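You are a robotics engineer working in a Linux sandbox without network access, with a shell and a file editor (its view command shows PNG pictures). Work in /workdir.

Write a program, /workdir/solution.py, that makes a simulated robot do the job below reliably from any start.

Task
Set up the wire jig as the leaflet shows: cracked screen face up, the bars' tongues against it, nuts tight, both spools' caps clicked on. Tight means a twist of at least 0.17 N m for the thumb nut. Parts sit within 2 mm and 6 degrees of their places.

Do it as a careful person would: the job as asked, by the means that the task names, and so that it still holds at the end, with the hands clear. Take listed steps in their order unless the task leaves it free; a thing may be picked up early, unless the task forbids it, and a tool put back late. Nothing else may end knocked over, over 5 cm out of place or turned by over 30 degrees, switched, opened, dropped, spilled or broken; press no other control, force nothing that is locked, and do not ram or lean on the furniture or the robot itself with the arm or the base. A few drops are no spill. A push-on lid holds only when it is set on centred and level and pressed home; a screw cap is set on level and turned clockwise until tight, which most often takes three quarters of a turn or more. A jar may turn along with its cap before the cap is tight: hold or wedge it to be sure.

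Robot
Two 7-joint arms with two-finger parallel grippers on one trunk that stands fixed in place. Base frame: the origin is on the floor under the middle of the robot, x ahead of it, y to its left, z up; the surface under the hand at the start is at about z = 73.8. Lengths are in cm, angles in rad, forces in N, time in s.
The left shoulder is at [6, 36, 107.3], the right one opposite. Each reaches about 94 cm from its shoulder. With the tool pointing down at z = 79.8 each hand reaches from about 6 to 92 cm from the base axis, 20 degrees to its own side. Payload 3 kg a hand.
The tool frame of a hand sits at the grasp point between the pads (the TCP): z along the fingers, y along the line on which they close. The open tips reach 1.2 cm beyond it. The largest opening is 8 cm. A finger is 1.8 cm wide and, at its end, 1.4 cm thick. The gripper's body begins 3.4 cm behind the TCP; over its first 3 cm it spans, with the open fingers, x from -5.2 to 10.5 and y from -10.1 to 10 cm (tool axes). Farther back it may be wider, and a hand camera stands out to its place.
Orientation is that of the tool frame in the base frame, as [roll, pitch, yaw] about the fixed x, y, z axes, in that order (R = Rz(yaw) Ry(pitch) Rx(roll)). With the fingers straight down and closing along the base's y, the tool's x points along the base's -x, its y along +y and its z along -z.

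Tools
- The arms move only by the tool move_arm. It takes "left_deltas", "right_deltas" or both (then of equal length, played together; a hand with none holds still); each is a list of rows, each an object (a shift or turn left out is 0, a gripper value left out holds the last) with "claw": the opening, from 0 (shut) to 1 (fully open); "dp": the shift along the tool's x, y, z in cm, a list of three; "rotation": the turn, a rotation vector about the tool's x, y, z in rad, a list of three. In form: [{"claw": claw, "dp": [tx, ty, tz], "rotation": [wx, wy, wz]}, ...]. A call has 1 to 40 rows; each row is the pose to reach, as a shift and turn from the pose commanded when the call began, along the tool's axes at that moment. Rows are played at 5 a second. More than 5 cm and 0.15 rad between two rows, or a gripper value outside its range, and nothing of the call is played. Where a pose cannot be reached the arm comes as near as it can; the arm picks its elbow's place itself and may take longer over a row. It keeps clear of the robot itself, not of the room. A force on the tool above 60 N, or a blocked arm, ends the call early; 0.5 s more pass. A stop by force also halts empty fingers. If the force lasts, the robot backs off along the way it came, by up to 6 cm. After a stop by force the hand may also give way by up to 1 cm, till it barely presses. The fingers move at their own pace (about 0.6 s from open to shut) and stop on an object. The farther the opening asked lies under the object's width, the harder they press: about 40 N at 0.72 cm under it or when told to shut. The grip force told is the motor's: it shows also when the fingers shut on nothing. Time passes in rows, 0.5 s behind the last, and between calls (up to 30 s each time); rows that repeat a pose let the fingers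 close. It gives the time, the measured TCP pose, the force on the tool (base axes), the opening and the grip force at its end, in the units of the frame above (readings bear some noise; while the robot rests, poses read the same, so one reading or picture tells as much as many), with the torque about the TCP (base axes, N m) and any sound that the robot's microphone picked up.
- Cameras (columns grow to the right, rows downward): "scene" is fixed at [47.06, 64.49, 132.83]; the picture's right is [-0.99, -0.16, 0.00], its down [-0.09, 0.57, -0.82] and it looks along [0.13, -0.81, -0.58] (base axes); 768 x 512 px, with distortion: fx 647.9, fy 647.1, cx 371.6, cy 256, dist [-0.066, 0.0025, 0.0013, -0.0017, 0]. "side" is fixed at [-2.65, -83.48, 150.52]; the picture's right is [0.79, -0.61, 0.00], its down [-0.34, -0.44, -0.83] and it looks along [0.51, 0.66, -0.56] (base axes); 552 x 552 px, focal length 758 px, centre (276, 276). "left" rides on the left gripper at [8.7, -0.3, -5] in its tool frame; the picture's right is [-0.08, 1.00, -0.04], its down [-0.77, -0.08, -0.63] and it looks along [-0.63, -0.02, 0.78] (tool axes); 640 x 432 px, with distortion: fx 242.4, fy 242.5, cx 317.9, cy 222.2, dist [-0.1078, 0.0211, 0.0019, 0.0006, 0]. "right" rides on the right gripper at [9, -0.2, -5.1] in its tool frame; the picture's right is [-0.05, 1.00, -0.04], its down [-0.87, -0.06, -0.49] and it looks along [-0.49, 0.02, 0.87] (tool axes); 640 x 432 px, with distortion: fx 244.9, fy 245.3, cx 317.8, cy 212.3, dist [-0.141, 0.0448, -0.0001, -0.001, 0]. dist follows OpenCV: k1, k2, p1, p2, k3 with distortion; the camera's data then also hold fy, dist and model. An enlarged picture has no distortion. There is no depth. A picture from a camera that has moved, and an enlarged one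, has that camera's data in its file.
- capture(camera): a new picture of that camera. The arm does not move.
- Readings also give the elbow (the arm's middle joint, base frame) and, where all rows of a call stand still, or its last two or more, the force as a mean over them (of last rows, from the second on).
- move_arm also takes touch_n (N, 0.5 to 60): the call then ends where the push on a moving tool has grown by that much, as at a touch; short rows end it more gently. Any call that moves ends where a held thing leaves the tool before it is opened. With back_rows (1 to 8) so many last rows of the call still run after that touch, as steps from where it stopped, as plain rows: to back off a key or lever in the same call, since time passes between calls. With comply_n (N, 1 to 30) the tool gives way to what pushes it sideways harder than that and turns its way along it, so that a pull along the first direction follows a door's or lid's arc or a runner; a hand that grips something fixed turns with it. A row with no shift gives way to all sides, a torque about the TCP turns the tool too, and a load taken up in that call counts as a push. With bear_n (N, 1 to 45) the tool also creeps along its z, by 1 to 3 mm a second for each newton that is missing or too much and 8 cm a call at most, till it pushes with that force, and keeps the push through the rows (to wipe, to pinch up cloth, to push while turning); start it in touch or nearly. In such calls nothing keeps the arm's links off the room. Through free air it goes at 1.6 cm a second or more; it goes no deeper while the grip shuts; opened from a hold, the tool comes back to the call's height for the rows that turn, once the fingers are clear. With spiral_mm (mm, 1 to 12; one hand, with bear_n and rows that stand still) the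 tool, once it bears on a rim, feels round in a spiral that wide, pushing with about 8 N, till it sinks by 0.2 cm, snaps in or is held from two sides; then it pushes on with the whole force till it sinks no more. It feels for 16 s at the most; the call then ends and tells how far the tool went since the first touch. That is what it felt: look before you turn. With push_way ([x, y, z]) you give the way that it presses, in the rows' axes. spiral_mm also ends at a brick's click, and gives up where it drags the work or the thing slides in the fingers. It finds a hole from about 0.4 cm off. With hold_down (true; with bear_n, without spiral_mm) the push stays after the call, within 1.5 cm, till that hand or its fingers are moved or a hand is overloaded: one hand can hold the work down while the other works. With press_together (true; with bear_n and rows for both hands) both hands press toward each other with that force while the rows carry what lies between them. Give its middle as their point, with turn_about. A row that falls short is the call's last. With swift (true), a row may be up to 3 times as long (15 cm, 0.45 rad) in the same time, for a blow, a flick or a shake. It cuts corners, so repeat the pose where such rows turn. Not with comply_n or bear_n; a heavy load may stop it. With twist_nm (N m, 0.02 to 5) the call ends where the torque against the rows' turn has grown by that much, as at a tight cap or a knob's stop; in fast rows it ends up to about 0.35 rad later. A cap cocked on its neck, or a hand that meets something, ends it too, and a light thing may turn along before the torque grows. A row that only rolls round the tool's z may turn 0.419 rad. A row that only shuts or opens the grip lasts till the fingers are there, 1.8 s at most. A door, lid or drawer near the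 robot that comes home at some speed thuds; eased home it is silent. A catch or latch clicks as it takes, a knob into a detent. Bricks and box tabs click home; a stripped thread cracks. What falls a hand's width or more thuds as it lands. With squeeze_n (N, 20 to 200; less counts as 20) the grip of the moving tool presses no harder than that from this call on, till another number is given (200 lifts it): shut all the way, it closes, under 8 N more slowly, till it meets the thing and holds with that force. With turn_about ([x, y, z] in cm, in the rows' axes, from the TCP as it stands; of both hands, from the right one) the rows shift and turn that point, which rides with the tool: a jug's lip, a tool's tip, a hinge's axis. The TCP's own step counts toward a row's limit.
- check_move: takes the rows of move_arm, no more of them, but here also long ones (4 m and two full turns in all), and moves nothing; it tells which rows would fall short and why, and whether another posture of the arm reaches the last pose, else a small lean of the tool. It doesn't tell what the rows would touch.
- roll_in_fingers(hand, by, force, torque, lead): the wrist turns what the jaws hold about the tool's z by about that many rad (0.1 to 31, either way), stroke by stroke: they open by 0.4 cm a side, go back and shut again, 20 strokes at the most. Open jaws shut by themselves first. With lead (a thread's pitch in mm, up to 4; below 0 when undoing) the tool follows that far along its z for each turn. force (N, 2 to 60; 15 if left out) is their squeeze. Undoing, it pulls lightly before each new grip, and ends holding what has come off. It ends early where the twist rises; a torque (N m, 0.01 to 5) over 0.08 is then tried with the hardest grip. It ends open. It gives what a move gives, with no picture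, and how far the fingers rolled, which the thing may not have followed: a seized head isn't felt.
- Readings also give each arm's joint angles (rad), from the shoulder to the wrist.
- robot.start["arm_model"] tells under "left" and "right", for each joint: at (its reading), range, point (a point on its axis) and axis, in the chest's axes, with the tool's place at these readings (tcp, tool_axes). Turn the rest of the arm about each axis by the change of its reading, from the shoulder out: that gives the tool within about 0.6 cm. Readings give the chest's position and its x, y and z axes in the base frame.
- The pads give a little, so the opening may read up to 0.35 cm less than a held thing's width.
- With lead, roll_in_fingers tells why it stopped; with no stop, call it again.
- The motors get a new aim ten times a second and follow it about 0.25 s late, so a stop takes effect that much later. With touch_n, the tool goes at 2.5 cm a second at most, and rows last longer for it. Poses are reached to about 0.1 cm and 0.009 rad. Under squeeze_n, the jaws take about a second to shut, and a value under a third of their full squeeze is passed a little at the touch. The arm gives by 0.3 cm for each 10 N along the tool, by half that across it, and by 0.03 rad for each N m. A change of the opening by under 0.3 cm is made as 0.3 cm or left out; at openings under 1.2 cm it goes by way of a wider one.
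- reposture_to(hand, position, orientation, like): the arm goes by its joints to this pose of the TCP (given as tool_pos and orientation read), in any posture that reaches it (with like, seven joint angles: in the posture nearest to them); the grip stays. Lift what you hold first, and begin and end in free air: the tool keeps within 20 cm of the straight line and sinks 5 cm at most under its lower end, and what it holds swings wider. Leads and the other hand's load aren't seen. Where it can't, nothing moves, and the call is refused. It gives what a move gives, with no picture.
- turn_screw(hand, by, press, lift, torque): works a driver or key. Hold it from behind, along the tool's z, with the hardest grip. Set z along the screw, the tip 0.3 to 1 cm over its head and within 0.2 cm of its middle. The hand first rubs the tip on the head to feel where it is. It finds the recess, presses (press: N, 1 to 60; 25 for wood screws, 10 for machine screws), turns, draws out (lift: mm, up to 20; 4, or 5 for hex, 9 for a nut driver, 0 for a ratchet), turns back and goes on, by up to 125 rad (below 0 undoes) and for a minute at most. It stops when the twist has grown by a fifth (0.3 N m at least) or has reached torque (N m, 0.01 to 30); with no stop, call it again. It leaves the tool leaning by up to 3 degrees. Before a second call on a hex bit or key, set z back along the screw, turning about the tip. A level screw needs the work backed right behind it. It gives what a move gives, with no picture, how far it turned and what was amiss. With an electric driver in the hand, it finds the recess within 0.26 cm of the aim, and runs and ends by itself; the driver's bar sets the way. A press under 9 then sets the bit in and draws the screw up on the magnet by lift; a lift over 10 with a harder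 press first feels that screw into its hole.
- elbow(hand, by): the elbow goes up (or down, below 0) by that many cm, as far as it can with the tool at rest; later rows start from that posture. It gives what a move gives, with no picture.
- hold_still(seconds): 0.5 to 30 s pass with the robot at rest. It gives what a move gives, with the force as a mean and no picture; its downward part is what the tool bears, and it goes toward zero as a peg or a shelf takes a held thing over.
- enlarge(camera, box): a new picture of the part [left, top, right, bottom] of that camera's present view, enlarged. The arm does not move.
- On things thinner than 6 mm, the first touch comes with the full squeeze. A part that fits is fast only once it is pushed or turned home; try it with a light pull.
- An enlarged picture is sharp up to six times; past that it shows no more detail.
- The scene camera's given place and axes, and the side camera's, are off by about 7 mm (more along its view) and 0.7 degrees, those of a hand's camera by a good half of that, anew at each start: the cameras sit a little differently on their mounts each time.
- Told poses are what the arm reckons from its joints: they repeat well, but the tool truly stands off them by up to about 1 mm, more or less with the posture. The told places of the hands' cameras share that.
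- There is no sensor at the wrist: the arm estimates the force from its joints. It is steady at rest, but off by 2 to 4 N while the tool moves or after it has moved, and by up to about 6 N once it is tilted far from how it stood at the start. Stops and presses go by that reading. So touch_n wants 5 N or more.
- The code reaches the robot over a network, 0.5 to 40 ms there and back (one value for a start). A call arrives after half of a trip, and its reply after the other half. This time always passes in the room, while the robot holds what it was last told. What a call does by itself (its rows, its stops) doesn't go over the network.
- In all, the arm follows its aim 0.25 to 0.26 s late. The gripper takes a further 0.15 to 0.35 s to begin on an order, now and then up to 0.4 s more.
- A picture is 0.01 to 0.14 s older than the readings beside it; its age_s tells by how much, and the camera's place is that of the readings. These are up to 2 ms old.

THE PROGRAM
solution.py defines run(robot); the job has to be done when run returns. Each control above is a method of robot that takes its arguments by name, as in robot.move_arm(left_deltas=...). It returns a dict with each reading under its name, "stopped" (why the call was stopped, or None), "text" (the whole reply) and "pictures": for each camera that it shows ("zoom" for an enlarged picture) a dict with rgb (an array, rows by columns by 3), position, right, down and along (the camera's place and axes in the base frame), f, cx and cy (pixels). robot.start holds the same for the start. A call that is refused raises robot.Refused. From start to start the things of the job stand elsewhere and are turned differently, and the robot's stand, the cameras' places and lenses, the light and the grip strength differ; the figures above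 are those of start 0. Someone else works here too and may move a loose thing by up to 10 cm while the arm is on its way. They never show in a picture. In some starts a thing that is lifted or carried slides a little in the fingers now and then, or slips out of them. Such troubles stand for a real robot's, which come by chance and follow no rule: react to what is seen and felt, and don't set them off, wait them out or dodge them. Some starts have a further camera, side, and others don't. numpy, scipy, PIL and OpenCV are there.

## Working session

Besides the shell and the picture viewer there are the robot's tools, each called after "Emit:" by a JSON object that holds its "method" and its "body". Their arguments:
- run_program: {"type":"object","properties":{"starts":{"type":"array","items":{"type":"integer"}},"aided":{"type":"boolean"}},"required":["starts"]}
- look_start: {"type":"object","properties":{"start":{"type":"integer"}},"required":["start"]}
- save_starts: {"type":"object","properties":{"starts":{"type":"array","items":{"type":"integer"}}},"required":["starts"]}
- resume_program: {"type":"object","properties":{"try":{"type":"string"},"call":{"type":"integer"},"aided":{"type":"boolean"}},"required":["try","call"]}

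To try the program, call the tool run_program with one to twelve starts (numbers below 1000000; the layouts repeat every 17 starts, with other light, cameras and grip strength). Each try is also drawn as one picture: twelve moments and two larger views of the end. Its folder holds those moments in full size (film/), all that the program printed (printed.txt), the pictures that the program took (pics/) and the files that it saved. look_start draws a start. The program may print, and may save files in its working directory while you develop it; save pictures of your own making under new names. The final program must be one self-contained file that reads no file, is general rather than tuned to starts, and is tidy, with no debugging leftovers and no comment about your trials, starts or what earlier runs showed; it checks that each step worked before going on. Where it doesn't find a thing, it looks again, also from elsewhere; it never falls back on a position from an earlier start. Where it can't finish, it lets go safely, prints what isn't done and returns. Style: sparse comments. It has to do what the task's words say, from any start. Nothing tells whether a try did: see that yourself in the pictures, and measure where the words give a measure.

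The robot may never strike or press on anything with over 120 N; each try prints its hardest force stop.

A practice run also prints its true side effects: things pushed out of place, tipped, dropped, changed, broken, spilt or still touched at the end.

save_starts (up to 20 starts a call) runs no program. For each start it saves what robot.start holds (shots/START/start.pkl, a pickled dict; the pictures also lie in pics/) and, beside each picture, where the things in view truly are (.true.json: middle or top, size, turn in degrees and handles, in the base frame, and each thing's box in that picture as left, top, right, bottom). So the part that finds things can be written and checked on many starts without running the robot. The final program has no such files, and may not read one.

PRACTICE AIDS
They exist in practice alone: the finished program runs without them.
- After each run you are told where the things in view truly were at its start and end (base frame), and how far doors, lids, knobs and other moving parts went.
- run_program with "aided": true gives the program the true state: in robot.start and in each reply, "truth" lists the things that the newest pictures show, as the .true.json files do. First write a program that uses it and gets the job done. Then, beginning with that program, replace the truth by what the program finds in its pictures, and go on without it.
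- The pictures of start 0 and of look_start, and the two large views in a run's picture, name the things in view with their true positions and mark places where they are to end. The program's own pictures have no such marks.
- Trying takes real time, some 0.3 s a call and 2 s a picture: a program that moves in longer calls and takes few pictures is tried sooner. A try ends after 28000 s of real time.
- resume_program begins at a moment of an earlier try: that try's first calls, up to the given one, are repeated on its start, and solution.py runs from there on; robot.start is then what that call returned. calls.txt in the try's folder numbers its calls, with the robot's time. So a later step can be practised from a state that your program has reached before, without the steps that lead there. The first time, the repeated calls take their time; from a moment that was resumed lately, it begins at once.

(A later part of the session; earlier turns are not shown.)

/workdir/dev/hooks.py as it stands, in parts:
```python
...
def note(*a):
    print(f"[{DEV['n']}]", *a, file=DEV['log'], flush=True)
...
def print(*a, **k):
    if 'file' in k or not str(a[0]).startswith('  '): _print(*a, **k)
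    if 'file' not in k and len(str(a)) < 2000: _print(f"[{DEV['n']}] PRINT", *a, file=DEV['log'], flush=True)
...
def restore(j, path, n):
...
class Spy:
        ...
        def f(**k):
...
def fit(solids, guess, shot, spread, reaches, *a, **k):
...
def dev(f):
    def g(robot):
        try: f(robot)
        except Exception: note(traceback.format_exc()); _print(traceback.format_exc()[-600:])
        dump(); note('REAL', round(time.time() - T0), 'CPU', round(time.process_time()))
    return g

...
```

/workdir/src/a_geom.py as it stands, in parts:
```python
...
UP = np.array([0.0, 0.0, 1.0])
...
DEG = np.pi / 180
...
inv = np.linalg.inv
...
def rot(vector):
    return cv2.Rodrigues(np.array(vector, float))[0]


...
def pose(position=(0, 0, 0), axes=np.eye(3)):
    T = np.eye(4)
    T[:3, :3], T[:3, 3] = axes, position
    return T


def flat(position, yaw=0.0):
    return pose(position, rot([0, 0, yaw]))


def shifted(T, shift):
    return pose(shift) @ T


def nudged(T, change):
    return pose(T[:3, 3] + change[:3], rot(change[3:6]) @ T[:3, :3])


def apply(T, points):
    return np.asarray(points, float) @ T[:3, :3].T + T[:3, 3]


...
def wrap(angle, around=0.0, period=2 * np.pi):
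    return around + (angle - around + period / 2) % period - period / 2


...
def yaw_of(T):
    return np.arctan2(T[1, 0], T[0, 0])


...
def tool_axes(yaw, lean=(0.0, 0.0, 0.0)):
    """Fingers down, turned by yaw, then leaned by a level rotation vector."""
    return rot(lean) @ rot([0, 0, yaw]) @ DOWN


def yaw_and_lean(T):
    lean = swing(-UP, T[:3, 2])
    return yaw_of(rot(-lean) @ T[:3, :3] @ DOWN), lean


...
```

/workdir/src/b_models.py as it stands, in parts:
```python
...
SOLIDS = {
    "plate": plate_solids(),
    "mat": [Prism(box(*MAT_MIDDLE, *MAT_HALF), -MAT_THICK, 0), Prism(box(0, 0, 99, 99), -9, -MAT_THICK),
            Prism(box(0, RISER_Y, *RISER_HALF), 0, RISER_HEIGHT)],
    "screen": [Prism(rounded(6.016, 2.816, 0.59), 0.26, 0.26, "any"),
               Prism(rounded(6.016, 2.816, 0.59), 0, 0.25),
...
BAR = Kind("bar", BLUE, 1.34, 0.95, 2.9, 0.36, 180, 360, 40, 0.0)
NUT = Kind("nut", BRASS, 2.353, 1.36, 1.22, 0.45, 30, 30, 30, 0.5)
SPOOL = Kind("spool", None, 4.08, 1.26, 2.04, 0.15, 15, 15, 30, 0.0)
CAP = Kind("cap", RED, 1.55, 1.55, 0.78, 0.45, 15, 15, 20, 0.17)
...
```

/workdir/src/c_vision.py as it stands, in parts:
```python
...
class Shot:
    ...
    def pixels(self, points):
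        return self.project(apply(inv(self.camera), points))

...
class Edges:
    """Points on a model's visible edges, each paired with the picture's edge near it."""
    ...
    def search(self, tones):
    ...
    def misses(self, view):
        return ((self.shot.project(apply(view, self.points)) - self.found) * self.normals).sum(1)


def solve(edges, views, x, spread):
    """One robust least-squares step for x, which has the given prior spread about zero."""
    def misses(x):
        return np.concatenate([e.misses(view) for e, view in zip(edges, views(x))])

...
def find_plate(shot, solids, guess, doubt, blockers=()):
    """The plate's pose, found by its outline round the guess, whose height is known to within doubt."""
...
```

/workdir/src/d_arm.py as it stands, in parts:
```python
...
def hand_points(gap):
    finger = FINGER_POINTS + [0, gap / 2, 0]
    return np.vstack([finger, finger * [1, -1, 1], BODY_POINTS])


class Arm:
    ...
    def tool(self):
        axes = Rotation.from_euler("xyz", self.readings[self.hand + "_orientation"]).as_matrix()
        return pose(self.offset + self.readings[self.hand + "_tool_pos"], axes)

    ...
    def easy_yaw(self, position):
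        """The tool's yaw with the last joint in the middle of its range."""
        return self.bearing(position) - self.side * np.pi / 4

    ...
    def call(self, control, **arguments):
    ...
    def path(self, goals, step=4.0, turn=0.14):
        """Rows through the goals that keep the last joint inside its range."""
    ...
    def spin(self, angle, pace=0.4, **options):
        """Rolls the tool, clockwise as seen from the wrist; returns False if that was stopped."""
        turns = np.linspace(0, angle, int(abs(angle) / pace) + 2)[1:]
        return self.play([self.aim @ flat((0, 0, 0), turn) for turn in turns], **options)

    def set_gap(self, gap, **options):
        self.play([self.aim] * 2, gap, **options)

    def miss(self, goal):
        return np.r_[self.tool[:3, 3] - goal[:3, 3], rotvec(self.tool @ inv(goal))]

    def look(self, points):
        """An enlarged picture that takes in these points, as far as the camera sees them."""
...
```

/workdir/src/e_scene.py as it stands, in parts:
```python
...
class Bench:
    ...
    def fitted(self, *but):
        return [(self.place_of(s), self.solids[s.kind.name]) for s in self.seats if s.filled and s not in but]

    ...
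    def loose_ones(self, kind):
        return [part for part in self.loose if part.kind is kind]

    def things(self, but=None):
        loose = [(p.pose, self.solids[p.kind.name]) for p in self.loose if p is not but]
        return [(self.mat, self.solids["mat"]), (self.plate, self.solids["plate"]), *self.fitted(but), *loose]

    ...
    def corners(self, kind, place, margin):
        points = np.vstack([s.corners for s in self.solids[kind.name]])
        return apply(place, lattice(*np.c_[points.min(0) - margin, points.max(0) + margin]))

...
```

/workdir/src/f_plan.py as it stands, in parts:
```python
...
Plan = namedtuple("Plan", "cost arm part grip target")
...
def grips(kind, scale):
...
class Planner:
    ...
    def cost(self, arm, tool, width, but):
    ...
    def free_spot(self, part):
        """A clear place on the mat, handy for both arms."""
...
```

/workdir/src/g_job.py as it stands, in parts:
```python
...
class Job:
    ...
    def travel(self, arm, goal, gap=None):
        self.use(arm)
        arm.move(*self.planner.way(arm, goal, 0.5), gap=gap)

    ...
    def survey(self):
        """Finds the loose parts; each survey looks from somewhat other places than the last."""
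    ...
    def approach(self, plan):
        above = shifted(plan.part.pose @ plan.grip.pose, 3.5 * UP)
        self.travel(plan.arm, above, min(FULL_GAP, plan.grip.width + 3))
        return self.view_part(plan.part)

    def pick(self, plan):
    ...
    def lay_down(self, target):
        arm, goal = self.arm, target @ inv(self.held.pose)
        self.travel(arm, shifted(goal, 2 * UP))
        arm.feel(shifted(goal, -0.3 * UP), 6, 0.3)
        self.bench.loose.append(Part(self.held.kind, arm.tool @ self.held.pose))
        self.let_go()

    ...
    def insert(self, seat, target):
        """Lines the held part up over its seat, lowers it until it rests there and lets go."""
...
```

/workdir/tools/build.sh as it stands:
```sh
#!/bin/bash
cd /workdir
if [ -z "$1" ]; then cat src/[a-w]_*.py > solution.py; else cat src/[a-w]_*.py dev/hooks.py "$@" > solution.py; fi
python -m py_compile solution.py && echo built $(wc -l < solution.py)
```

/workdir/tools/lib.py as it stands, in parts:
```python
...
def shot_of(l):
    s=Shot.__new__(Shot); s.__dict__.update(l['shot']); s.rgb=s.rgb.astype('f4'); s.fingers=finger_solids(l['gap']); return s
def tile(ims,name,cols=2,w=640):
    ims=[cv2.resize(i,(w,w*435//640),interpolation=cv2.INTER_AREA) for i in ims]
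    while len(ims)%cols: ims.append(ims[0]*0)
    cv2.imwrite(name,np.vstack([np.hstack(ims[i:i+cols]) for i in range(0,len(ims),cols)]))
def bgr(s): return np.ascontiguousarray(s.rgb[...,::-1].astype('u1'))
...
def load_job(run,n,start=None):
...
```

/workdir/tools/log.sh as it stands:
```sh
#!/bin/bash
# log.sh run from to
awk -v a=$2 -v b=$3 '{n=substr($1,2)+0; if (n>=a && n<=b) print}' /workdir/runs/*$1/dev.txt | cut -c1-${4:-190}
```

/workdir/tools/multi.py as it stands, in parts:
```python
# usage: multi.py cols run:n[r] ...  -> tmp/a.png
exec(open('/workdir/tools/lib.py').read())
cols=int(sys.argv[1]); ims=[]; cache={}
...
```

View /workdir/tmp/a.png

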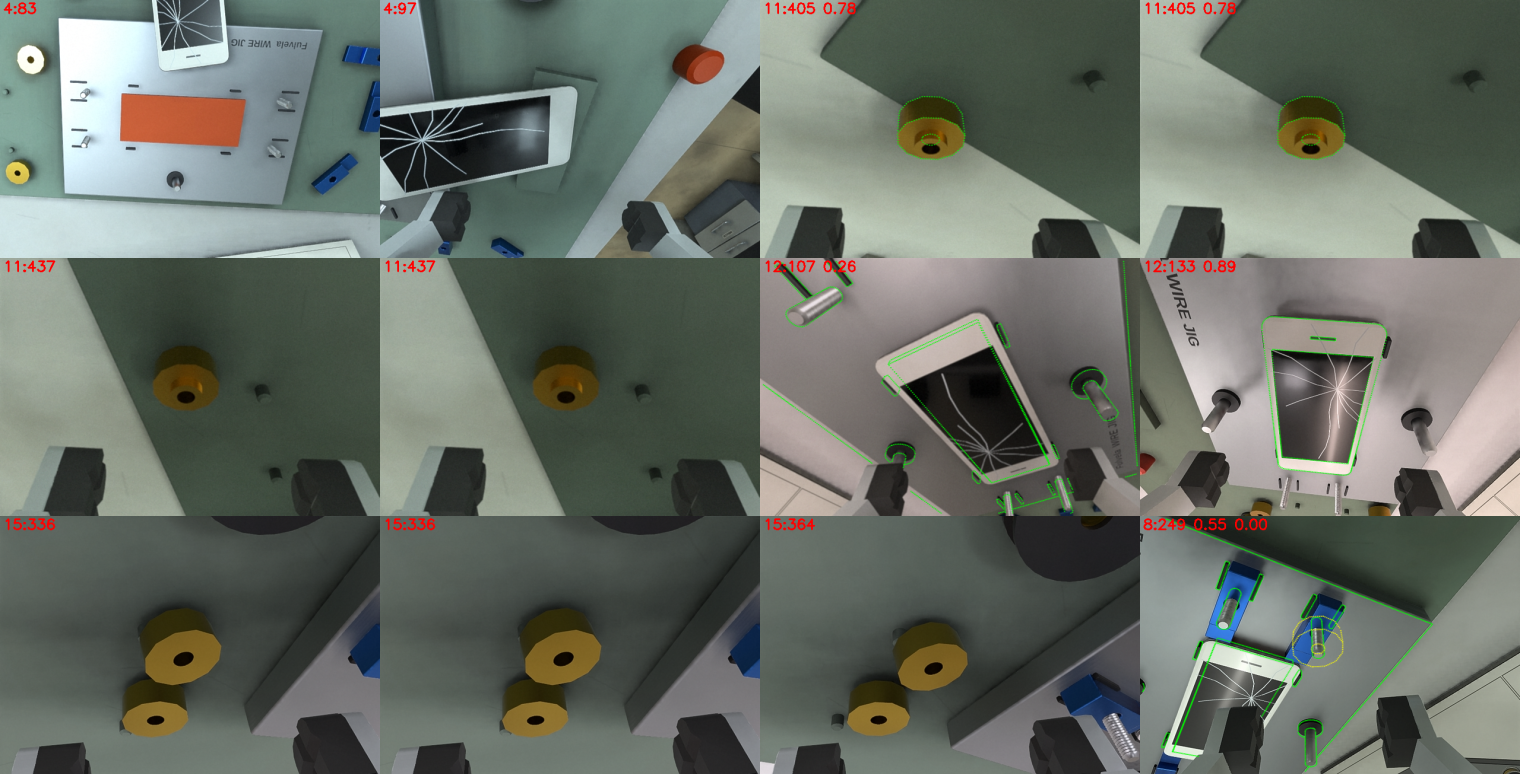

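```bash
cd /workdir && for s in 7 8 12 14 15; do echo == $s $(grep -E "PRINT Tr" runs/022_start$s/dev.txt | cut -c1-40 | sed 's/PRINT Trouble: //' | tr '\n' ' '); done; grep -E "sits" runs/022_start12/dev.txt | cut -c1-120;  grep -E "sits near left bar" runs/022_start5/dev.txt; grep PLAN runs/022_start7/dev.txt | sed -n 5,9p
```

```text
== 7 [103] the fingers met som
== 8 [119] the bar is no longe [221] the plate is no lon [406] the plate is no lon
== 12 [81] the left arm did not [107] the plate is no lon [171] the bar does not si [249] the plate is no lon [277] the plate is no lon [302] the plate is no lon [327] the plate is no lon [352] the plate is no lon [380] the plate is no lon [405] the plate is no lon
== 14 [162] no bar can be gripp [187] no bar can be gripp [212] no bar can be gripp [237] no bar can be gripp [265] no bar can be gripp [290] no bar can be gripp [315] no bar can be gripp
== 15 [259] the plate is no lon [308] the right arm did n [336] the nut is no longe [364] the nut is no longe [392] the nut is no longe [420] the nut is no longe [448] the nut is no longe [476] the nut is no longe
[130] PRINT   sits cracked screen 0.93 [ 0.115 -0.073  0.131] [-1.272 -0.107  0.466]
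[149] PRINT   sits cracked screen 0.92 [0.064 0.032 0.054] [-0.078 -0.103 -0.026]
[171] PRINT   sits far left bar 0.43 [-0.018  0.17   0.028] [-2.239 -1.749  0.759]
[194] PRINT   sits far left bar 0.89 [ 0.022 -0.04   0.025] [-0.675  0.364  0.668]
[238] PRINT   sits near left bar 0.82 [0.006 0.035 0.059] [-0.456  0.676 -0.09 ]
[130] PRINT   sits near left bar 0.77 [ 0.005 -0.003  0.063] [-0.363  0.738 -0.326]
[153] PLAN bar 1.5 left pitch 0 w 1.3 at [78.518  9.646 75.199] to [72.041 -1.244 76.43 ]
[173] PLAN bar 2.3 left pitch 0 w 1.3 at [72.812  9.624 75.199] to [59.706  2.828 75.215]
[185] PLAN bar 1.3 right pitch 0 w 1.3 at [59.657  2.753 75.17 ] to [ 72.949 -19.118  76.605]
[207] PLAN bar 11.2 left pitch 32 w 4.5 at [87.533  8.853 75.218] to [59.706  2.828 75.215]
[219] PLAN bar 1.3 right pitch 0 w 1.3 at [59.583  2.817 75.202] to [ 68.634 -18.478  76.44 ]
```

```bash
cd /workdir && cat > tmp/lp.py <<'E'
exec(open('tools/lib.py').read())
ims=[]
for run,n in (('8',221),('8',406),('12',171),('12',249),('12',277),('15',259)):
    j=load_job('022_start'+run,n-1); b=j.bench; s=shot_of(j.shots[n]); im=bgr(s)
    bl=b.fitted()+([(s.tool@j.held.pose,b.solids[j.held.kind.name])] if j.held else [])
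    T,sc=fit(b.solids['plate'],b.plate,s,(0.3, 0.3, 0.04, 0.002, 0.002, 0.02),(0.3, 0.15, 0.08, 0.06, 0.05),bl)
    e=Edges(b.solids['plate'],T,s,.05,bl); ok=e.weight*(np.abs(e.misses(inv(s.camera)@T))<max(.8,e.reach/3))
    for q,o in zip(s.pixels(apply(T,e.points)),ok): cv2.circle(im,tuple(np.round(q).astype(int)),1,(0,255*o,255*(1-o)),-1)
    cv2.putText(im,f'{run}:{n} {sc:.2f}',(5,22),0,.8,(0,0,255),2); ims.append(im)
tile(ims,'tmp/a.png',3,500)
E
python tmp/lp.py; tools/log.sh 022_start7 98 106
```

```text
[98]    fit ['plate'] 0.79 [ 72.331 -10.075  76.437] d [ 0.011 -0.003  0.025] r [-0. -0.  0.]
[99] travel/move R34 t 177.1 [64.05, 3.59, 80.31] F [-0.7, 0.8, 3.1] T -0.17 g 4.39 0.0 J 0.0 1.0 0.8 -2.9 
[101]    part bar 0.77 [64.129  3.77  75.152] d [ 0.086  0.1   -0.063] r [-0.4  0.1 -0.3] True
[101] PLAN bar 3.2 right pitch 0 w 1.3 at [64.129  3.77  75.152] to [76.118 -1.937 76.437]
[102] pick/move R1 t 180.5 [64.14, 3.68, 78.71] F [0.7, -0.9, 2.2] T -0.23 g 2.21 0.1 J 0.0 1.0 0.7 -2.9 
[103] pick/feel R5 touch_n=8 t 181.9 [64.07, 3.75, 77.74] F [-0.1, 0.7, 3.4] T -0.02 g 2.21 0.0 J 0.0 1.1 0.7 -2.9 stopped in row 4 (right hand): touch
[103] PRINT Trouble: the fingers met something beside the bar
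[104] let_go/set_gap R2 t 183.2 [63.96, 3.88, 77.75] F [-0.5, 2.5, 2.4] T -0.01 g 3.09 0.2 J 0.0 1.1 0.7 -2.9 
[105] rise/move R1 t 183.9 [64.11, 3.69, 81.27] F [0.9, 0.6, 2.5] T -0.21 g 3.11 0.0 J 0.0 1.0 0.8 -2.9 
[106] travel/move R34 t 191.3 [70.42, -9.5, 104.38] F [0.3, 0.5, 2.9] T -0.2 g 8.01 0.1 J 0.2 0.7 0.2 0.6 
```

View /workdir/tmp/a.png

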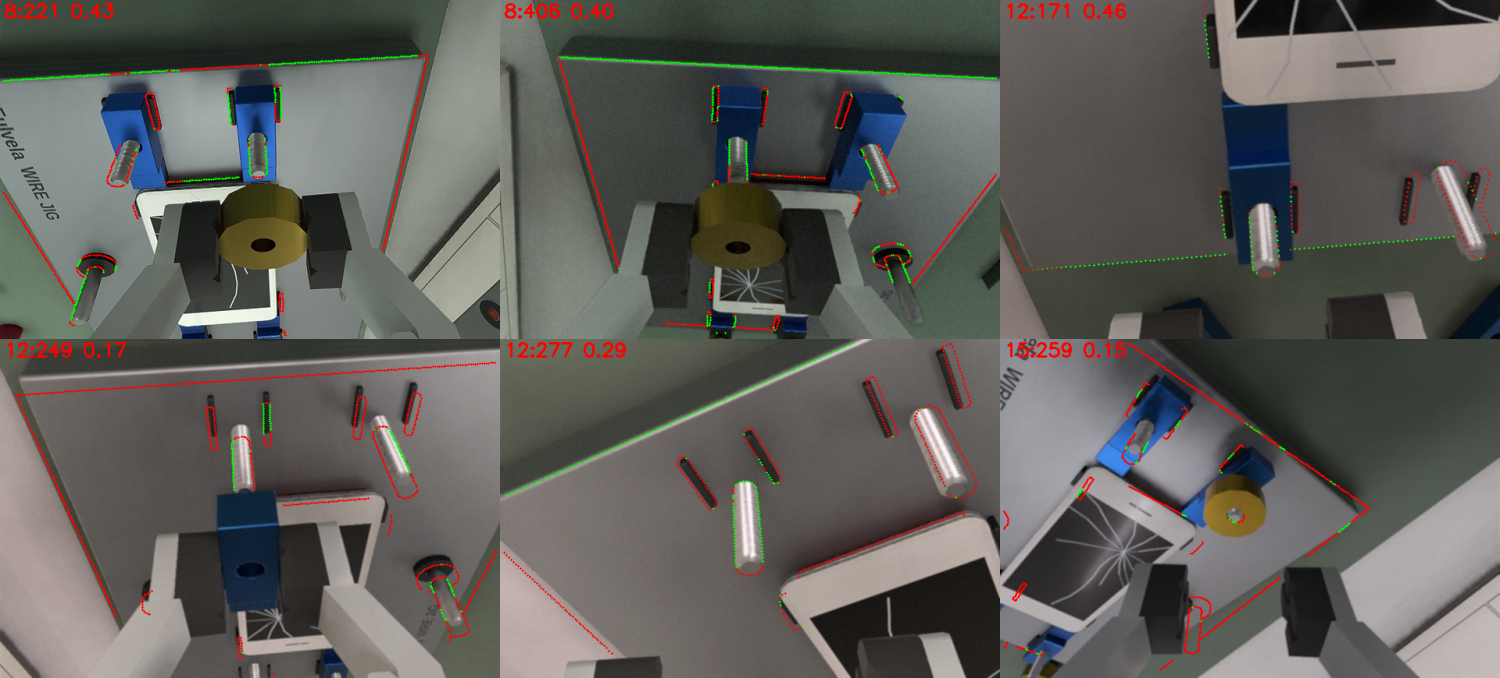

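```bash
cd /workdir && cat > tmp/c.py <<'E'
exec(open('tools/lib.py').read())
sys.path.insert(0,'tools'); from truths import things
import re
for r in sorted(glob.glob('runs/02[02]_start*')):
    st=pickle.load(open(r+'/state.pkl','rb')); ks=sorted(st); n=int(r.split('start')[1]); T=things(n)
    nut=[t for t in T if t['name']=='cracked screen'][0]
    L=open(r+'/dev.txt').read().split('\n')
    z=[float(l.split('] 0.')[1].split('[')[1].split(']')[0].split()[2]) for l in L if "fit ['plate'] 0." in l and float(l.split("] ")[2].split()[0])>0.6]
    feel=[re.search(r'\[([^\]]*)\] F \[([^\]]*)\].*(row \d+)',l).groups() for l in L if 'get_bearings/feel' in l]
    s1,s2=st[ks[0]]['scale'],st[ks[-1]]['scale']; s2=2*s2-s1
    sp=[t for t in T if t['name']=='wire spool'][0]
    print(n,'true',round(max(nut['size'])/12.032,4),'L',round(s1,4),'R',round(s2,4),'z0',round(st[ks[0]]['plate'][2,3],2),'truez',round(sp['centre'][2]+(1.38-.63)*s1,2),'zfit',np.percentile(z,[5,50,95]).round(2),'off',st[ks[-1]]['arms'][1]['offset'].round(2),[(f[0].split()[2],f[1].split()[2],f[2]) for f in feel])
E
python tmp/c.py
```

```text
0 true 1.0057 L 1.0065 R 1.0042 z0 75.74 truez 75.75 zfit [75.74 75.78 75.82] off [0.03 0.04 0.01] [('76.98', '1.5', 'row 14'), ('76.97', '1.7', 'row 13')]
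1 true 1.014 L 1.0136 R 1.0144 z0 76.59 truez 76.66 zfit [76.58 76.63 76.69] off [-0.  -0.1 -0. ] [('77.83', '0.6', 'row 10'), ('77.83', '1.9', 'row 14')]
2 true 1.0306 L 1.0314 R 1.0329 z0 76.17 truez 76.17 zfit [76.19 76.21 76.25] off [0.01 0.04 0.03] [('77.41', '1.8', 'row 12'), ('77.38', '2.6', 'row 14')]
6 true 1.0057 L 1.0116 R 1.0064 z0 76.36 truez 76.36 zfit [76.38 76.44 76.44] off [0.   0.03 0.03] [('77.6', '2.1', 'row 11'), ('77.57', '0.3', 'row 14')]
10 true 1.0057 L 1.0048 R 0.9992 z0 76.53 truez 76.55 zfit [76.46 76.49 76.54] off [ 0.07 -0.08  0.01] [('77.77', '0.0', 'row 11'), ('77.76', '-1.4', 'row 14')]
11 true 1.0057 L 1.003 R 1.0088 z0 76.36 truez 76.35 zfit [76.29 76.32 76.37] off [ 0.01 -0.04  0.03] [('77.6', '1.2', 'row 11'), ('77.57', '0.9', 'row 14')]
12 true 0.9807 L 0.9898 R 0.973 z0 75.6 truez 75.64 zfit [75.63 75.73 75.77] off [-0.01 -0.04  0.05] [('76.84', '2.1', 'row 15'), ('76.79', '-0.1', 'row 13')]
14 true 1.0057 L 1.0057 R 1.0069 z0 75.51 truez 75.45 zfit [75.48 75.55 75.57] off [0.04 0.01 0.15] [('76.75', '-0.1', 'row 18'), ('76.6', '1.5', 'row 14')]
15 true 0.9973 L 0.9972 R 0.9927 z0 75.82 truez 75.95 zfit [75.84 75.85 75.9 ] off [-0.01 -0.04 -0.15] [('77.06', '2.0', 'row 14'), ('77.21', '1.8', 'row 14')]
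3 true 0.9641 L 0.9643 R 0.9567 z0 76.45 truez 76.52 zfit [76.43 76.51 76.57] off [0.06 0.08 0.06] [('77.69', '1.7', 'row 11'), ('77.63', '-0.3', 'row 15')]
4 true 1.0057 L 1.0012 R 1.0072 z0 76.64 truez 76.65 zfit [76.55 76.59 76.66] off [ 0.02 -0.05  0.04] [('77.88', '-0.4', 'row 10'), ('77.84', '0.9', 'row 14')]
5 true 0.9973 L 0.9983 R 0.9946 z0 75.95 truez 75.95 zfit [75.92 75.96 75.99] off [0.01 0.03 0.04] [('77.19', '2.5', 'row 15'), ('77.16', '2.2', 'row 14')]
6 true 1.0057 L 1.0122 R 1.0051 z0 76.35 truez 76.36 zfit [76.41 76.44 76.46] off [-0.    0.02  0.01] [('77.59', '2.1', 'row 13'), ('77.58', '-0.2', 'row 14')]
7 true 0.9807 L 0.9787 R 0.9711 z0 76.56 truez 76.53 zfit [76.38 76.44 76.51] off [0.02 0.05 0.  ] [('77.8', '0.0', 'row 11'), ('77.8', '3.8', 'row 13')]
8 true 1.014 L 1.0089 R 1.0184 z0 76.76 truez 76.76 zfit [76.63 76.77 76.93] off [ 0.02  0.09 -0.02] [('78.0', '1.7', 'row 11'), ('78.02', '0.2', 'row 14')]
9 true 0.9641 L 0.9657 R 0.9672 z0 75.07 truez 75.12 zfit [75.06 75.09 75.12] off [-0.03  0.02 -0.02] [('76.31', '1.4', 'row 19'), ('76.33', '0.7', 'row 14')]
```

```bash
cd /workdir && cat > tmp/c2.py <<'E'
exec(open('tools/lib.py').read())
TR={12:.9807,8:1.014,7:.9807,6:1.0057,3:.9641,0:1.0057}
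def cal(shots,places,height,zoom,rounds):
    guess = flat([*places[0][:2, 3], height], yaw_of(places[0]))
    def unpack(x): return nudged(np.eye(4), x[:6]), nudged(guess, np.r_[x[6:9], 0, 0, x[9]]), 1 + x[10]
    def views(x):
        error, plate, scale = unpack(x)
        return [np.diag([1+x[11],1+x[11],1,1])@inv(shot.told @ error) @ plate @ np.diag([scale, scale, scale, 1]) for shot in shots]
    edges, x = [Edges(SOLIDS["plate"], place, shot, 0.1) for shot, place in zip(shots, places)], np.zeros(12)
    sp=[0.3] * 3 + [0.01] * 3 + [3, 3, 0.01, 0.1, 0.1,zoom]
    for reach in (60, 20, 6, 3, 3):
        for e in edges: e.reach = reach
        x = solve(edges, views, x, sp)
    return x,[round(float(np.median(np.abs(e.misses(v))[e.weight>.5])),2) for e,v in zip(edges,views(x))]
for n in (12,8,7,6,3):
    j=load_job(f'022_start{n}',45); b=j.bench
    for hand,ns in (('L',(7,10,13,16,19)),('R',(26,29,32,35,38))):
        shots=[shot_of(j.shots[k]) for k in ns]; places=[find_plate(s,SOLIDS['plate'],b.plate,1.2) for s in shots]
        for zoom in (1e-6,.02):
            x,r=cal(shots,places,b.plate[2,3],zoom,0); print(n,hand,'true',TR[n],'scale',round(1+x[10],4),'zoom',round(x[11],4),x[:3].round(2),(x[3:6]/DEG).round(2),r)
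E
python tmp/c2.py
```

```text
Traceback (most recent call last):
  File "/workdir/tmp/c2.py", line 18, in <module>
    shots=[shot_of(j.shots[k]) for k in ns]; places=[find_plate(s,SOLIDS['plate'],b.plate,1.2) for s in shots]
                   ~~~~~~~^^^
KeyError: 7
```

```bash
cd /workdir && sed -i "s/for hand,ns in .*/for hand,ns in [(h,[k for k,l in j.shots.items() if l['hand']==h and np.allclose(l['shot']['camera'],l['shot']['told'])][-5:]) for h in ('left','right')]:/; s/,45); b/,60); b/" tmp/c2.py && python tmp/c2.py; tools/log.sh 022_start12 0 30 170
```

```text
12 left true 0.9807 scale 0.9897 zoom 0.0 [ 0.32 -0.03  0.64] [-0.58 -0.22  0.26] [0.41, 0.35, 0.3, 0.31, 0.33]
12 left true 0.9807 scale 0.9893 zoom 0.0007 [ 0.32 -0.02  0.64] [-0.57 -0.22  0.26] [0.41, 0.35, 0.3, 0.31, 0.34]
12 right true 0.9807 scale 0.9733 zoom 0.0 [ 0.03 -0.17 -0.8 ] [-0.12  0.14  0.07] [0.23, 0.39, 0.49, 0.45, 0.17]
12 right true 0.9807 scale 0.9711 zoom 0.0022 [ 0.03 -0.17 -0.79] [-0.08  0.14  0.07] [0.21, 0.39, 0.5, 0.47, 0.15]
8 left true 1.014 scale 1.009 zoom -0.0 [-0.28  0.07 -0.35] [-0.15 -0.41 -0.05] [0.33, 0.24, 0.16, 0.36, 0.24]
8 left true 1.014 scale 1.01 zoom -0.0025 [-0.29  0.07 -0.33] [-0.18 -0.39 -0.07] [0.32, 0.23, 0.17, 0.37, 0.24]
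8 right true 1.014 scale 1.0194 zoom 0.0 [-0.15 -0.37  0.92] [ 0.01 -0.05 -0.25] [0.33, 0.24, 0.38, 0.4, 0.42]
8 right true 1.014 scale 1.0185 zoom 0.0031 [-0.16 -0.36  0.89] [ 0.06 -0.05 -0.25] [0.35, 0.26, 0.31, 0.43, 0.51]
7 left true 0.9807 scale 0.9787 zoom -0.0 [ 0.05  0.47 -0.52] [ 0.23  0.21 -0.12] [0.17, 0.29, 0.25, 0.21, 0.17]
7 left true 0.9807 scale 0.9787 zoom -0.0017 [ 0.05  0.47 -0.49] [ 0.21  0.21 -0.13] [0.17, 0.25, 0.23, 0.22, 0.19]
7 right true 0.9807 scale 0.9711 zoom 0.0 [-0.05 -0.06 -0.7 ] [ 0.07 -0.22  0.22] [0.17, 0.31, 0.42, 0.28, 0.22]
7 right true 0.9807 scale 0.9709 zoom 0.0002 [-0.05 -0.06 -0.7 ] [ 0.07 -0.21  0.22] [0.17, 0.31, 0.42, 0.28, 0.22]
6 left true 1.0057 scale 1.0121 zoom 0.0 [-0.21 -0.19  0.44] [ 0.11 -0.04  0.1 ] [0.24, 0.26, 0.28, 0.34, 0.35]
6 left true 1.0057 scale 1.0119 zoom 0.0003 [-0.21 -0.19  0.44] [ 0.12 -0.04  0.1 ] [0.24, 0.26, 0.27, 0.35, 0.36]
6 right true 1.0057 scale 1.0047 zoom -0.0 [ 0.29 -0.39 -0.79] [0.14 0.19 0.48] [0.37, 0.33, 0.34, 0.38, 0.31]
6 right true 1.0057 scale 1.0048 zoom -0.0029 [ 0.29 -0.4  -0.73] [0.13 0.19 0.48] [0.36, 0.29, 0.36, 0.36, 0.3]
3 left true 0.9641 scale 0.9643 zoom 0.0 [ 0.12 -0.42  0.22] [-0.13  0.15 -0.18] [0.24, 0.31, 0.25, 0.28, 0.17]
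3 left true 0.9641 scale 0.9622 zoom 0.0026 [ 0.13 -0.42  0.23] [-0.09  0.16 -0.18] [0.22, 0.3, 0.25, 0.28, 0.16]
3 right true 0.9641 scale 0.9539 zoom 0.0 [ 0.01 -0.24 -0.34] [-0.43 -0.23 -0.03] [0.2, 0.48, 0.3, 0.33, 0.28]
3 right true 0.9641 scale 0.9501 zoom 0.0047 [ 0.   -0.23 -0.34] [-0.38 -0.19 -0.05] [0.18, 0.48, 0.35, 0.34, 0.22]
[1] rise/move R1 t 1.3 [36.91, -37.06, 106.18] F [0.0, 0.0, 0.0] T -0.01 g 7.99 0.0 J -0.1 -0.8 0.1 -0.1 
[2] park/move R3 t 2.4 [40.01, -48.05, 107.99] F [-0.1, -0.4, -0.3] T -0.07 g 7.99 0.0 J -0.2 -0.6 -0.1 -0.3 
[3] seek_plate/move L5 t 3.9 [57.89, 4.98, 108.04] F [-0.8, -1.4, 1.0] T -0.21 g 7.99 0.0 J 0.5 0.3 0.0 0.5 
[6] <lambda>/get_bearings L12 t 8.1 [63.15, -12.15, 93.87] F [0.3, 0.3, 0.2] T -0.02 g 7.99 0.1 J 0.7 0.8 -0.0 1.5 
[9] <lambda>/get_bearings L15 t 12.9 [55.71, -7.04, 97.75] F [-0.1, -0.7, 0.0] T 0.15 g 7.99 0.1 J 0.5 0.3 0.2 0.1 
[12] <lambda>/get_bearings L7 t 16.3 [64.28, -14.48, 86.94] F [-1.1, -0.7, 1.5] T -0.07 g 7.99 0.0 J 0.6 1.1 0.2 0.1 
[15] <lambda>/get_bearings L15 t 21.2 [64.16, -11.07, 90.01] F [0.8, -1.4, -0.1] T -0.11 g 7.99 0.0 J 0.2 1.0 0.6 -1.6 
[18] <lambda>/get_bearings L16 t 26.3 [59.51, -10.49, 95.3] F [0.2, -2.5, -0.9] T -0.07 g 7.99 0.1 J 0.0 0.7 0.8 -2.8 
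[21] get_bearings/move L31 t 34.4 [57.37, -6.76, 79.42] F [-0.8, -0.5, 0.1] T -0.13 g 0.0 26.8 J 0.6 0.8 0.1 0.6 
[22] get_bearings/feel L25 touch_n=6 t 38.0 [57.37, -6.76, 76.84] F [-0.5, -1.3, 2.1] T 0.01 g 0.0 26.1 J 0.6 0.8 0.1 0.6 stopped in row 15 (left hand): touch
[23] get_bearings/move L3 t 39.1 [57.27, -6.76, 84.95] F [0.0, -1.2, -0.7] T -0.08 g 0.0 26.3 J 0.6 0.6 0.1 0.6 
[24] rise/move L5 t 40.7 [57.29, -6.82, 101.99] F [0.7, -1.3, 0.3] T -0.13 g 0.0 27.2 J 0.6 0.4 0.1 0.6 
[25] park/move L15 t 45.0 [40.06, 47.89, 108.16] F [-0.6, -1.6, -0.5] T 0.07 g 0.0 26.6 J 0.1 -0.6 -0.4 -0.1 
[26] <lambda>/get_bearings R15 t 48.5 [63.13, -13.14, 93.74] F [-1.2, -0.9, 0.0] T -0.15 g 7.99 0.0 J 0.0 0.4 0.4 1.7 
[29] <lambda>/get_bearings R15 t 53.3 [54.18, -15.88, 97.56] F [0.9, -0.1, 0.0] T -0.14 g 7.99 0.0 J -0.2 -0.1 0.6 -0.0 
```

```bash
cd /workdir && tools/log.sh 022_start15 244 258 200; grep -h "draw_plate_near [LR]" runs/022_*/dev.txt | cut -c1-120; for s in 3 4 7 8 9 11 15; do echo $s $(grep twist\  runs/022_start$s/dev.txt | awk '{print $4"/"$5}'); done
```

```text
[244] tighten/spin L12 twist_nm=0.28 t 396.1 [75.04, 22.55, 78.45] F [4.4, 1.7, -0.2] T 0.05 g 2.3 48.0 J -0.3 1.0 0.6 -3.0 
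[245] tighten/set_gap L2 t 398.0 [75.04, 22.53, 78.54] F [3.7, 1.4, -0.9] T -0.13 g 2.9 0.1 J -0.3 1.0 0.6 -3.0 
[246] tighten/spin L12 t 401.0 [75.07, 22.56, 78.53] F [4.1, -0.6, 0.8] T 0.12 g 2.9 0.0 J 0.4 0.9 -0.2 1.2 
[247] tighten/set_gap L2 squeeze_n=50 t 402.3 [75.09, 22.55, 78.51] F [2.9, -0.1, 1.0] T 0.04 g 2.3 48.3 J 0.4 0.9 -0.2 1.2 
[248] tighten/spin L12 twist_nm=0.28 t 405.2 [75.03, 22.49, 78.47] F [2.6, -3.0, -1.1] T -0.08 g 2.3 48.8 J -0.3 1.0 0.6 -3.0 
[249] tighten/set_gap L2 t 406.4 [75.03, 22.61, 78.47] F [2.3, -0.5, -1.2] T -0.22 g 2.9 0.0 J -0.3 1.0 0.6 -3.0 
[250] tighten/spin L12 t 409.4 [75.03, 22.58, 78.48] F [3.9, -1.1, -0.8] T 0.0 g 2.9 0.1 J 0.4 0.9 -0.2 1.2 
[251] tighten/set_gap L2 squeeze_n=50 t 410.8 [75.04, 22.59, 78.49] F [4.0, -0.9, -1.2] T 0.06 g 2.3 47.5 J 0.4 0.9 -0.2 1.2 
[252] tighten/spin L12 twist_nm=0.28 t 412.5 [75.06, 22.56, 78.49] F [5.0, 1.9, -1.2] T -0.12 g 2.14 48.0 J 0.1 0.9 0.1 -0.4 stopped in row 6 (left hand): the torque grew by the amount asked
[253] tighten/set_gap L2 t 414.1 [75.08, 22.49, 78.53] F [4.0, 0.1, -0.5] T 0.04 g 2.85 0.0 J 0.1 0.9 0.1 -0.4 
[254] proof_torque/set_gap L2 t 415.4 [75.09, 22.51, 78.53] F [4.2, 0.1, -0.8] T -0.11 g 2.14 47.9 J 0.1 0.9 0.1 -0.4 
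[255] proof_torque/spin L3 t 416.5 [75.09, 22.51, 78.54] F [4.5, 2.1, -2.2] T 0.25 g 2.16 47.8 J 0.1 0.9 0.1 -0.6 
[256] proof_torque/set_gap L2 t 417.9 [75.09, 22.51, 78.54] F [3.7, 2.2, -2.0] T 0.02 g 2.86 0.0 J 0.1 0.9 0.1 -0.6 
[256] PRINT   twist 0.23 0.27
[257] rise/move L1 t 418.6 [75.05, 22.52, 82.01] F [3.4, 1.0, -2.1] T -0.09 g 2.86 0.1 J 0.1 0.8 0.2 -0.6 
[82] fit_part/draw_plate_near R14 t 144.7 [69.98, -1.54, 77.48] F [9.2, 0.6, 0.8] T -0.03 g 0.72 32.2 J 0.6 1.0 -0.1 0.4
[80] fit_part/draw_plate_near L11 t 141.2 [67.95, 12.88, 77.92] F [7.1, 2.0, -1.2] T -0.15 g 0.7 42.3 J 0.4 0.8 0.0 0.5 
[80] fit_part/draw_plate_near L14 t 139.9 [67.63, 10.37, 78.57] F [5.3, -0.5, 0.0] T -0.15 g 0.72 38.1 J 0.2 0.8 0.2 0.5
[92] fit_part/draw_plate_near R11 t 160.2 [66.49, -9.0, 78.48] F [6.2, -1.1, 2.1] T -0.05 g 0.7 53.8 J 0.3 0.8 0.2 0.7 
[84] fit_part/draw_plate_near L9 t 153.3 [69.21, 1.29, 77.05] F [2.8, 0.7, 0.1] T -0.1 g 0.7 45.6 J 0.4 0.9 0.1 0.5 
3 0.43/0.43 0.14/0.07 0.4/0.4 0.06/0.07 0.48/0.4 0.26/0.13
4 -0.05/-0.0 -0.03/-0.0 0.23/0.03
7 -0.03/-0.0 -0.05/-0.0 -0.14/0.0 0.47/0.5 -0.01/-0.0 -0.02/-0.0 0.28/0.33 -0.02/-0.0 0.01/-0.0 -0.12/-0.3 0.33/0.63 0.24/0.33
8 0.28/0.3 -0.02/0.0 -0.01/0.0 0.53/0.63 0.5/0.63 0.05/-0.0 0.05/0.03 0.59/0.63
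9 0.25/0.07 0.41/0.37 0.4/0.47 0.38/0.4
11 -0.08/0.0 0.48/0.33 -0.18/0.07 0.3/0.4 -0.04/-0.0 0.53/0.7
15 -0.02/0.0 0.23/0.27 0.55/0.37
```

```bash
cd /workdir && cat > dev/r2.py <<'E'
def torque_test(j):
    restore(j,'/workdir/runs/022_start15/state.pkl',251); j.arm=arm=j.arms[0]
    for sec in (0.5,0.5,0.5,0.5,0.5,3,3,3):
        r=arm.call('hold_still',seconds=sec); note('still',sec,arm.twist,arm.force)
    note(r['text'][:900])
    y0=yaw_and_lean(arm.aim)[0]
    def rep(tag):
        tw=[arm.twist]
        for _ in range(3): arm.call('hold_still',seconds=0.5); tw.append(arm.twist)
        r=arm.robot.capture(camera='scene'); t=[(x['name'][:9],x['turn'] if 'turn' in x else [v for k,v in x.items() if 'turn' in k]) for x in r['truth'] if x['name'] in('cracked screen','thumb nut')]
        note('REP',tag,'cmd',round(wrap(y0-yaw_and_lean(arm.aim)[0]),3),'miss',round(arm.miss(arm.aim)[5],3),tw,arm.gap,t)
    arm.spin(1.2); rep('a')
    for i in range(18):
        arm.spin(0.06); rep(i)
    arm.set_gap(2.9); rep('open')
    for i in range(4):
        arm.set_gap(0); rep('shut'); arm.spin(0.08); rep('turn'); arm.set_gap(2.9); rep('open')
def tumble_test(j):
    restore(j,'/workdir/runs/020_start0/state.pkl',54); j.arm=j.arms[0]; b=j.bench
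    for kind,arm in ((BAR,j.arms[0]),(NUT,j.arms[1]),(CAP,j.arms[1]),(SPOOL,j.arms[1])):
        opts=[(j.planner.cost(arm,p.pose@g.pose,g.width,p),p,g) for p in b.loose_ones(kind) for g in grips(kind,b.scale) if g.pitch==40 and (kind is not BAR or g.width>3)]
        c,part,g=min(opts,key=lambda o:o[0]); plan=Plan(c,arm,part,g,np.eye(4))
        j.approach(plan); j.pick(plan)
        spot=j.planner.free_spot(part); axes=tool_axes(arm.easy_yaw(spot))@rot([0,-24*DEG,0])
        T=pose(spot,axes); pts=apply(T@j.held.pose,np.vstack([s.corners for s in b.solids[kind.name]]))
        T=shifted(T,np.r_[spot[:2]-pts.mean(0)[:2],spot[2]-pts[:,2].min()])
        note('low',apply(T,hand_points(g.width))[:,2].min()-spot[2])
        j.lay_down(T@j.held.pose)
        for yaw in (0,1.6,-1.6):
            j.travel(arm,pose(spot+5.2*UP,tool_axes(arm.easy_yaw(spot)+yaw)),6)
            arm.look(b.corners(kind,flat(spot),2.5)); note('LOOK',kind.name)
    j.survey()
@dev
def run(robot):
    j=Job(robot)
    (torque_test if robot.start['clock']>300 else tumble_test)(j)
E
tools/build.sh dev/r2.py
```

```text
built 1491
```

Emit:
{"method": "resume_program", "body": {"try": "022_start15", "call": 251, "aided": true}}

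```text
start 15: the program ran to its end; ended at 556 s after 170 calls; force stops 0; side effects: the hand isn't clear of wj nut3; picture: runs/023_start15/film.png
truly, at the start (base frame, cm): cracked screen middle [61.8, 12.7, 75.3], turned 20.0 degrees; clamp bar middle [78.7, 33.8, 75.0], turned 154.0 degrees; clamp bar middle [74.5, 30.9, 75.0], turned 49.0 degrees; clamp bar middle [67.7, 30.9, 75.0], turned 56.0 degrees; clamp bar middle [61.3, 36.0, 75.0], turned -116.0 degrees; wire spool middle [70.4, -2.1, 75.2], turned 56.0 degrees; wire spool middle [71.9, -11.7, 75.2], turned -145.0 degrees; thumb nut middle [80.5, -1.8, 75.2], turned -111.0 degrees; thumb nut middle [81.6, -14.5, 75.2], turned 152.0 degrees; thumb nut middle [76.9, -1.6, 75.2], turned -15.0 degrees; thumb nut middle [79.4, -7.3, 75.2], turned 149.0 degrees; spindle cap middle [57.8, 0.6, 75.3], turned -159.0 degrees; spindle cap middle [59.9, -15.4, 75.3], turned 167.0 degrees; solvent bottle middle [76.3, -30.3, 81.1], turned 26.0 degrees; jig board middle [70.9, 13.2, 74.6], turned -83.0 degrees; wire jig plate middle [76.9, 13.9, 76.5], turned -83.0 degrees
truly, at the end (base frame, cm): cracked screen middle [72.6, 14.0, 76.4], turned -1.0 degrees; clamp bar middle [70.2, 5.8, 76.4], turned -91.0 degrees; clamp bar middle [70.6, 22.3, 76.4], turned 88.0 degrees; clamp bar middle [75.0, 22.2, 76.4], turned 87.0 degrees; clamp bar middle [74.6, 5.6, 76.4], turned -92.0 degrees; wire spool middle [70.4, -2.1, 75.2], turned 56.0 degrees; wire spool middle [71.9, -11.7, 75.2], turned -145.0 degrees; thumb nut middle [80.5, -1.8, 75.2], turned -111.0 degrees; thumb nut middle [81.6, -14.5, 75.2], turned 152.0 degrees; thumb nut middle [76.8, -1.6, 75.2], turned -15.0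 degrees; thumb nut middle [75.1, 22.7, 77.5], turned -81.0 degrees; spindle cap middle [57.8, 0.6, 75.3], turned -159.0 degrees; spindle cap middle [59.9, -15.4, 75.3], turned 167.0 degrees; wire jig plate middle [72.6, 13.9, 76.5], turned -92.0 degrees; jig board middle [70.9, 13.2, 74.6], turned -83.0 degrees; wire jig leaflet middle [102.8, 29.2, 88.0], turned -70.0 degrees
```

Emit:
{"method": "resume_program", "body": {"try": "020_start0", "call": 54}}

```text
start 0: the program ran to its end; ended at 254 s after 94 calls; force stops 0; side effects: none; picture: runs/024_start0/film.png
truly, at the start (base frame, cm): cracked screen middle [54.0, 0.6, 75.2], turned -33.0 degrees; clamp bar middle [82.3, 12.9, 74.7], turned -179.0 degrees; clamp bar middle [73.7, 13.2, 74.9], turned 36.0 degrees; clamp bar middle [65.0, 20.2, 74.9], turned -156.0 degrees; clamp bar middle [60.6, 19.9, 74.9], turned -107.0 degrees; wire spool middle [57.9, -15.6, 75.0], turned -37.0 degrees; wire spool middle [53.9, -25.8, 75.0], turned 82.0 degrees; thumb nut middle [73.9, -21.7, 75.1], turned -139.0 degrees; thumb nut middle [69.4, -28.1, 75.1], turned -37.0 degrees; thumb nut middle [61.3, -22.5, 75.1], turned -10.0 degrees; thumb nut middle [60.6, -30.1, 75.1], turned -59.0 degrees; spindle cap middle [48.4, -20.6, 75.2], turned -31.0 degrees; spindle cap middle [45.2, -25.0, 75.2], turned 158.0 degrees; jig board middle [63.2, -1.4, 74.4], turned -99.0 degrees; wire jig plate middle [69.2, -2.4, 76.4], turned -99.0 degrees; spray cap middle [63.7, -52.3, 75.2], turned 26.0 degrees
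truly, at the end (base frame, cm): cracked screen middle [54.0, 0.6, 75.2], turned -33.0 degrees; clamp bar middle [82.3, 12.9, 74.7], turned -179.0 degrees; clamp bar middle [73.7, 13.2, 74.9], turned 36.0 degrees; clamp bar middle [65.0, 20.2, 74.9], turned -156.0 degrees; clamp bar middle [50.0, -9.8, 75.1], turned 179.0 degrees; wire spool middle [57.9, -15.6, 75.0], turned -37.0 degrees; wire spool middle [54.0, 17.5, 75.0], turned 113.0 degrees; thumb nut middle [73.9, -21.7, 75.1], turned -139.0 degrees; thumb nut middle [69.4, -28.1, 75.1], turned -37.0 degrees; thumb nut middle [52.8, 10.9, 75.1], turned 15.0 degrees; thumb nut middle [60.6, -30.1, 75.1], turned -59.0 degrees; spindle cap middle [48.4, -20.6, 75.2], turned -31.0 degrees; spindle cap middle [49.3, -14.4, 75.1], turned 161.0 degrees; swab tube middle [74.7, 39.0, 78.6], turned 75.0 degrees; jig board middle [63.3, -1.4, 74.4], turned -99.0 degrees; wire jig plate middle [69.2, -2.4, 76.4], turned -99.0 degrees
```

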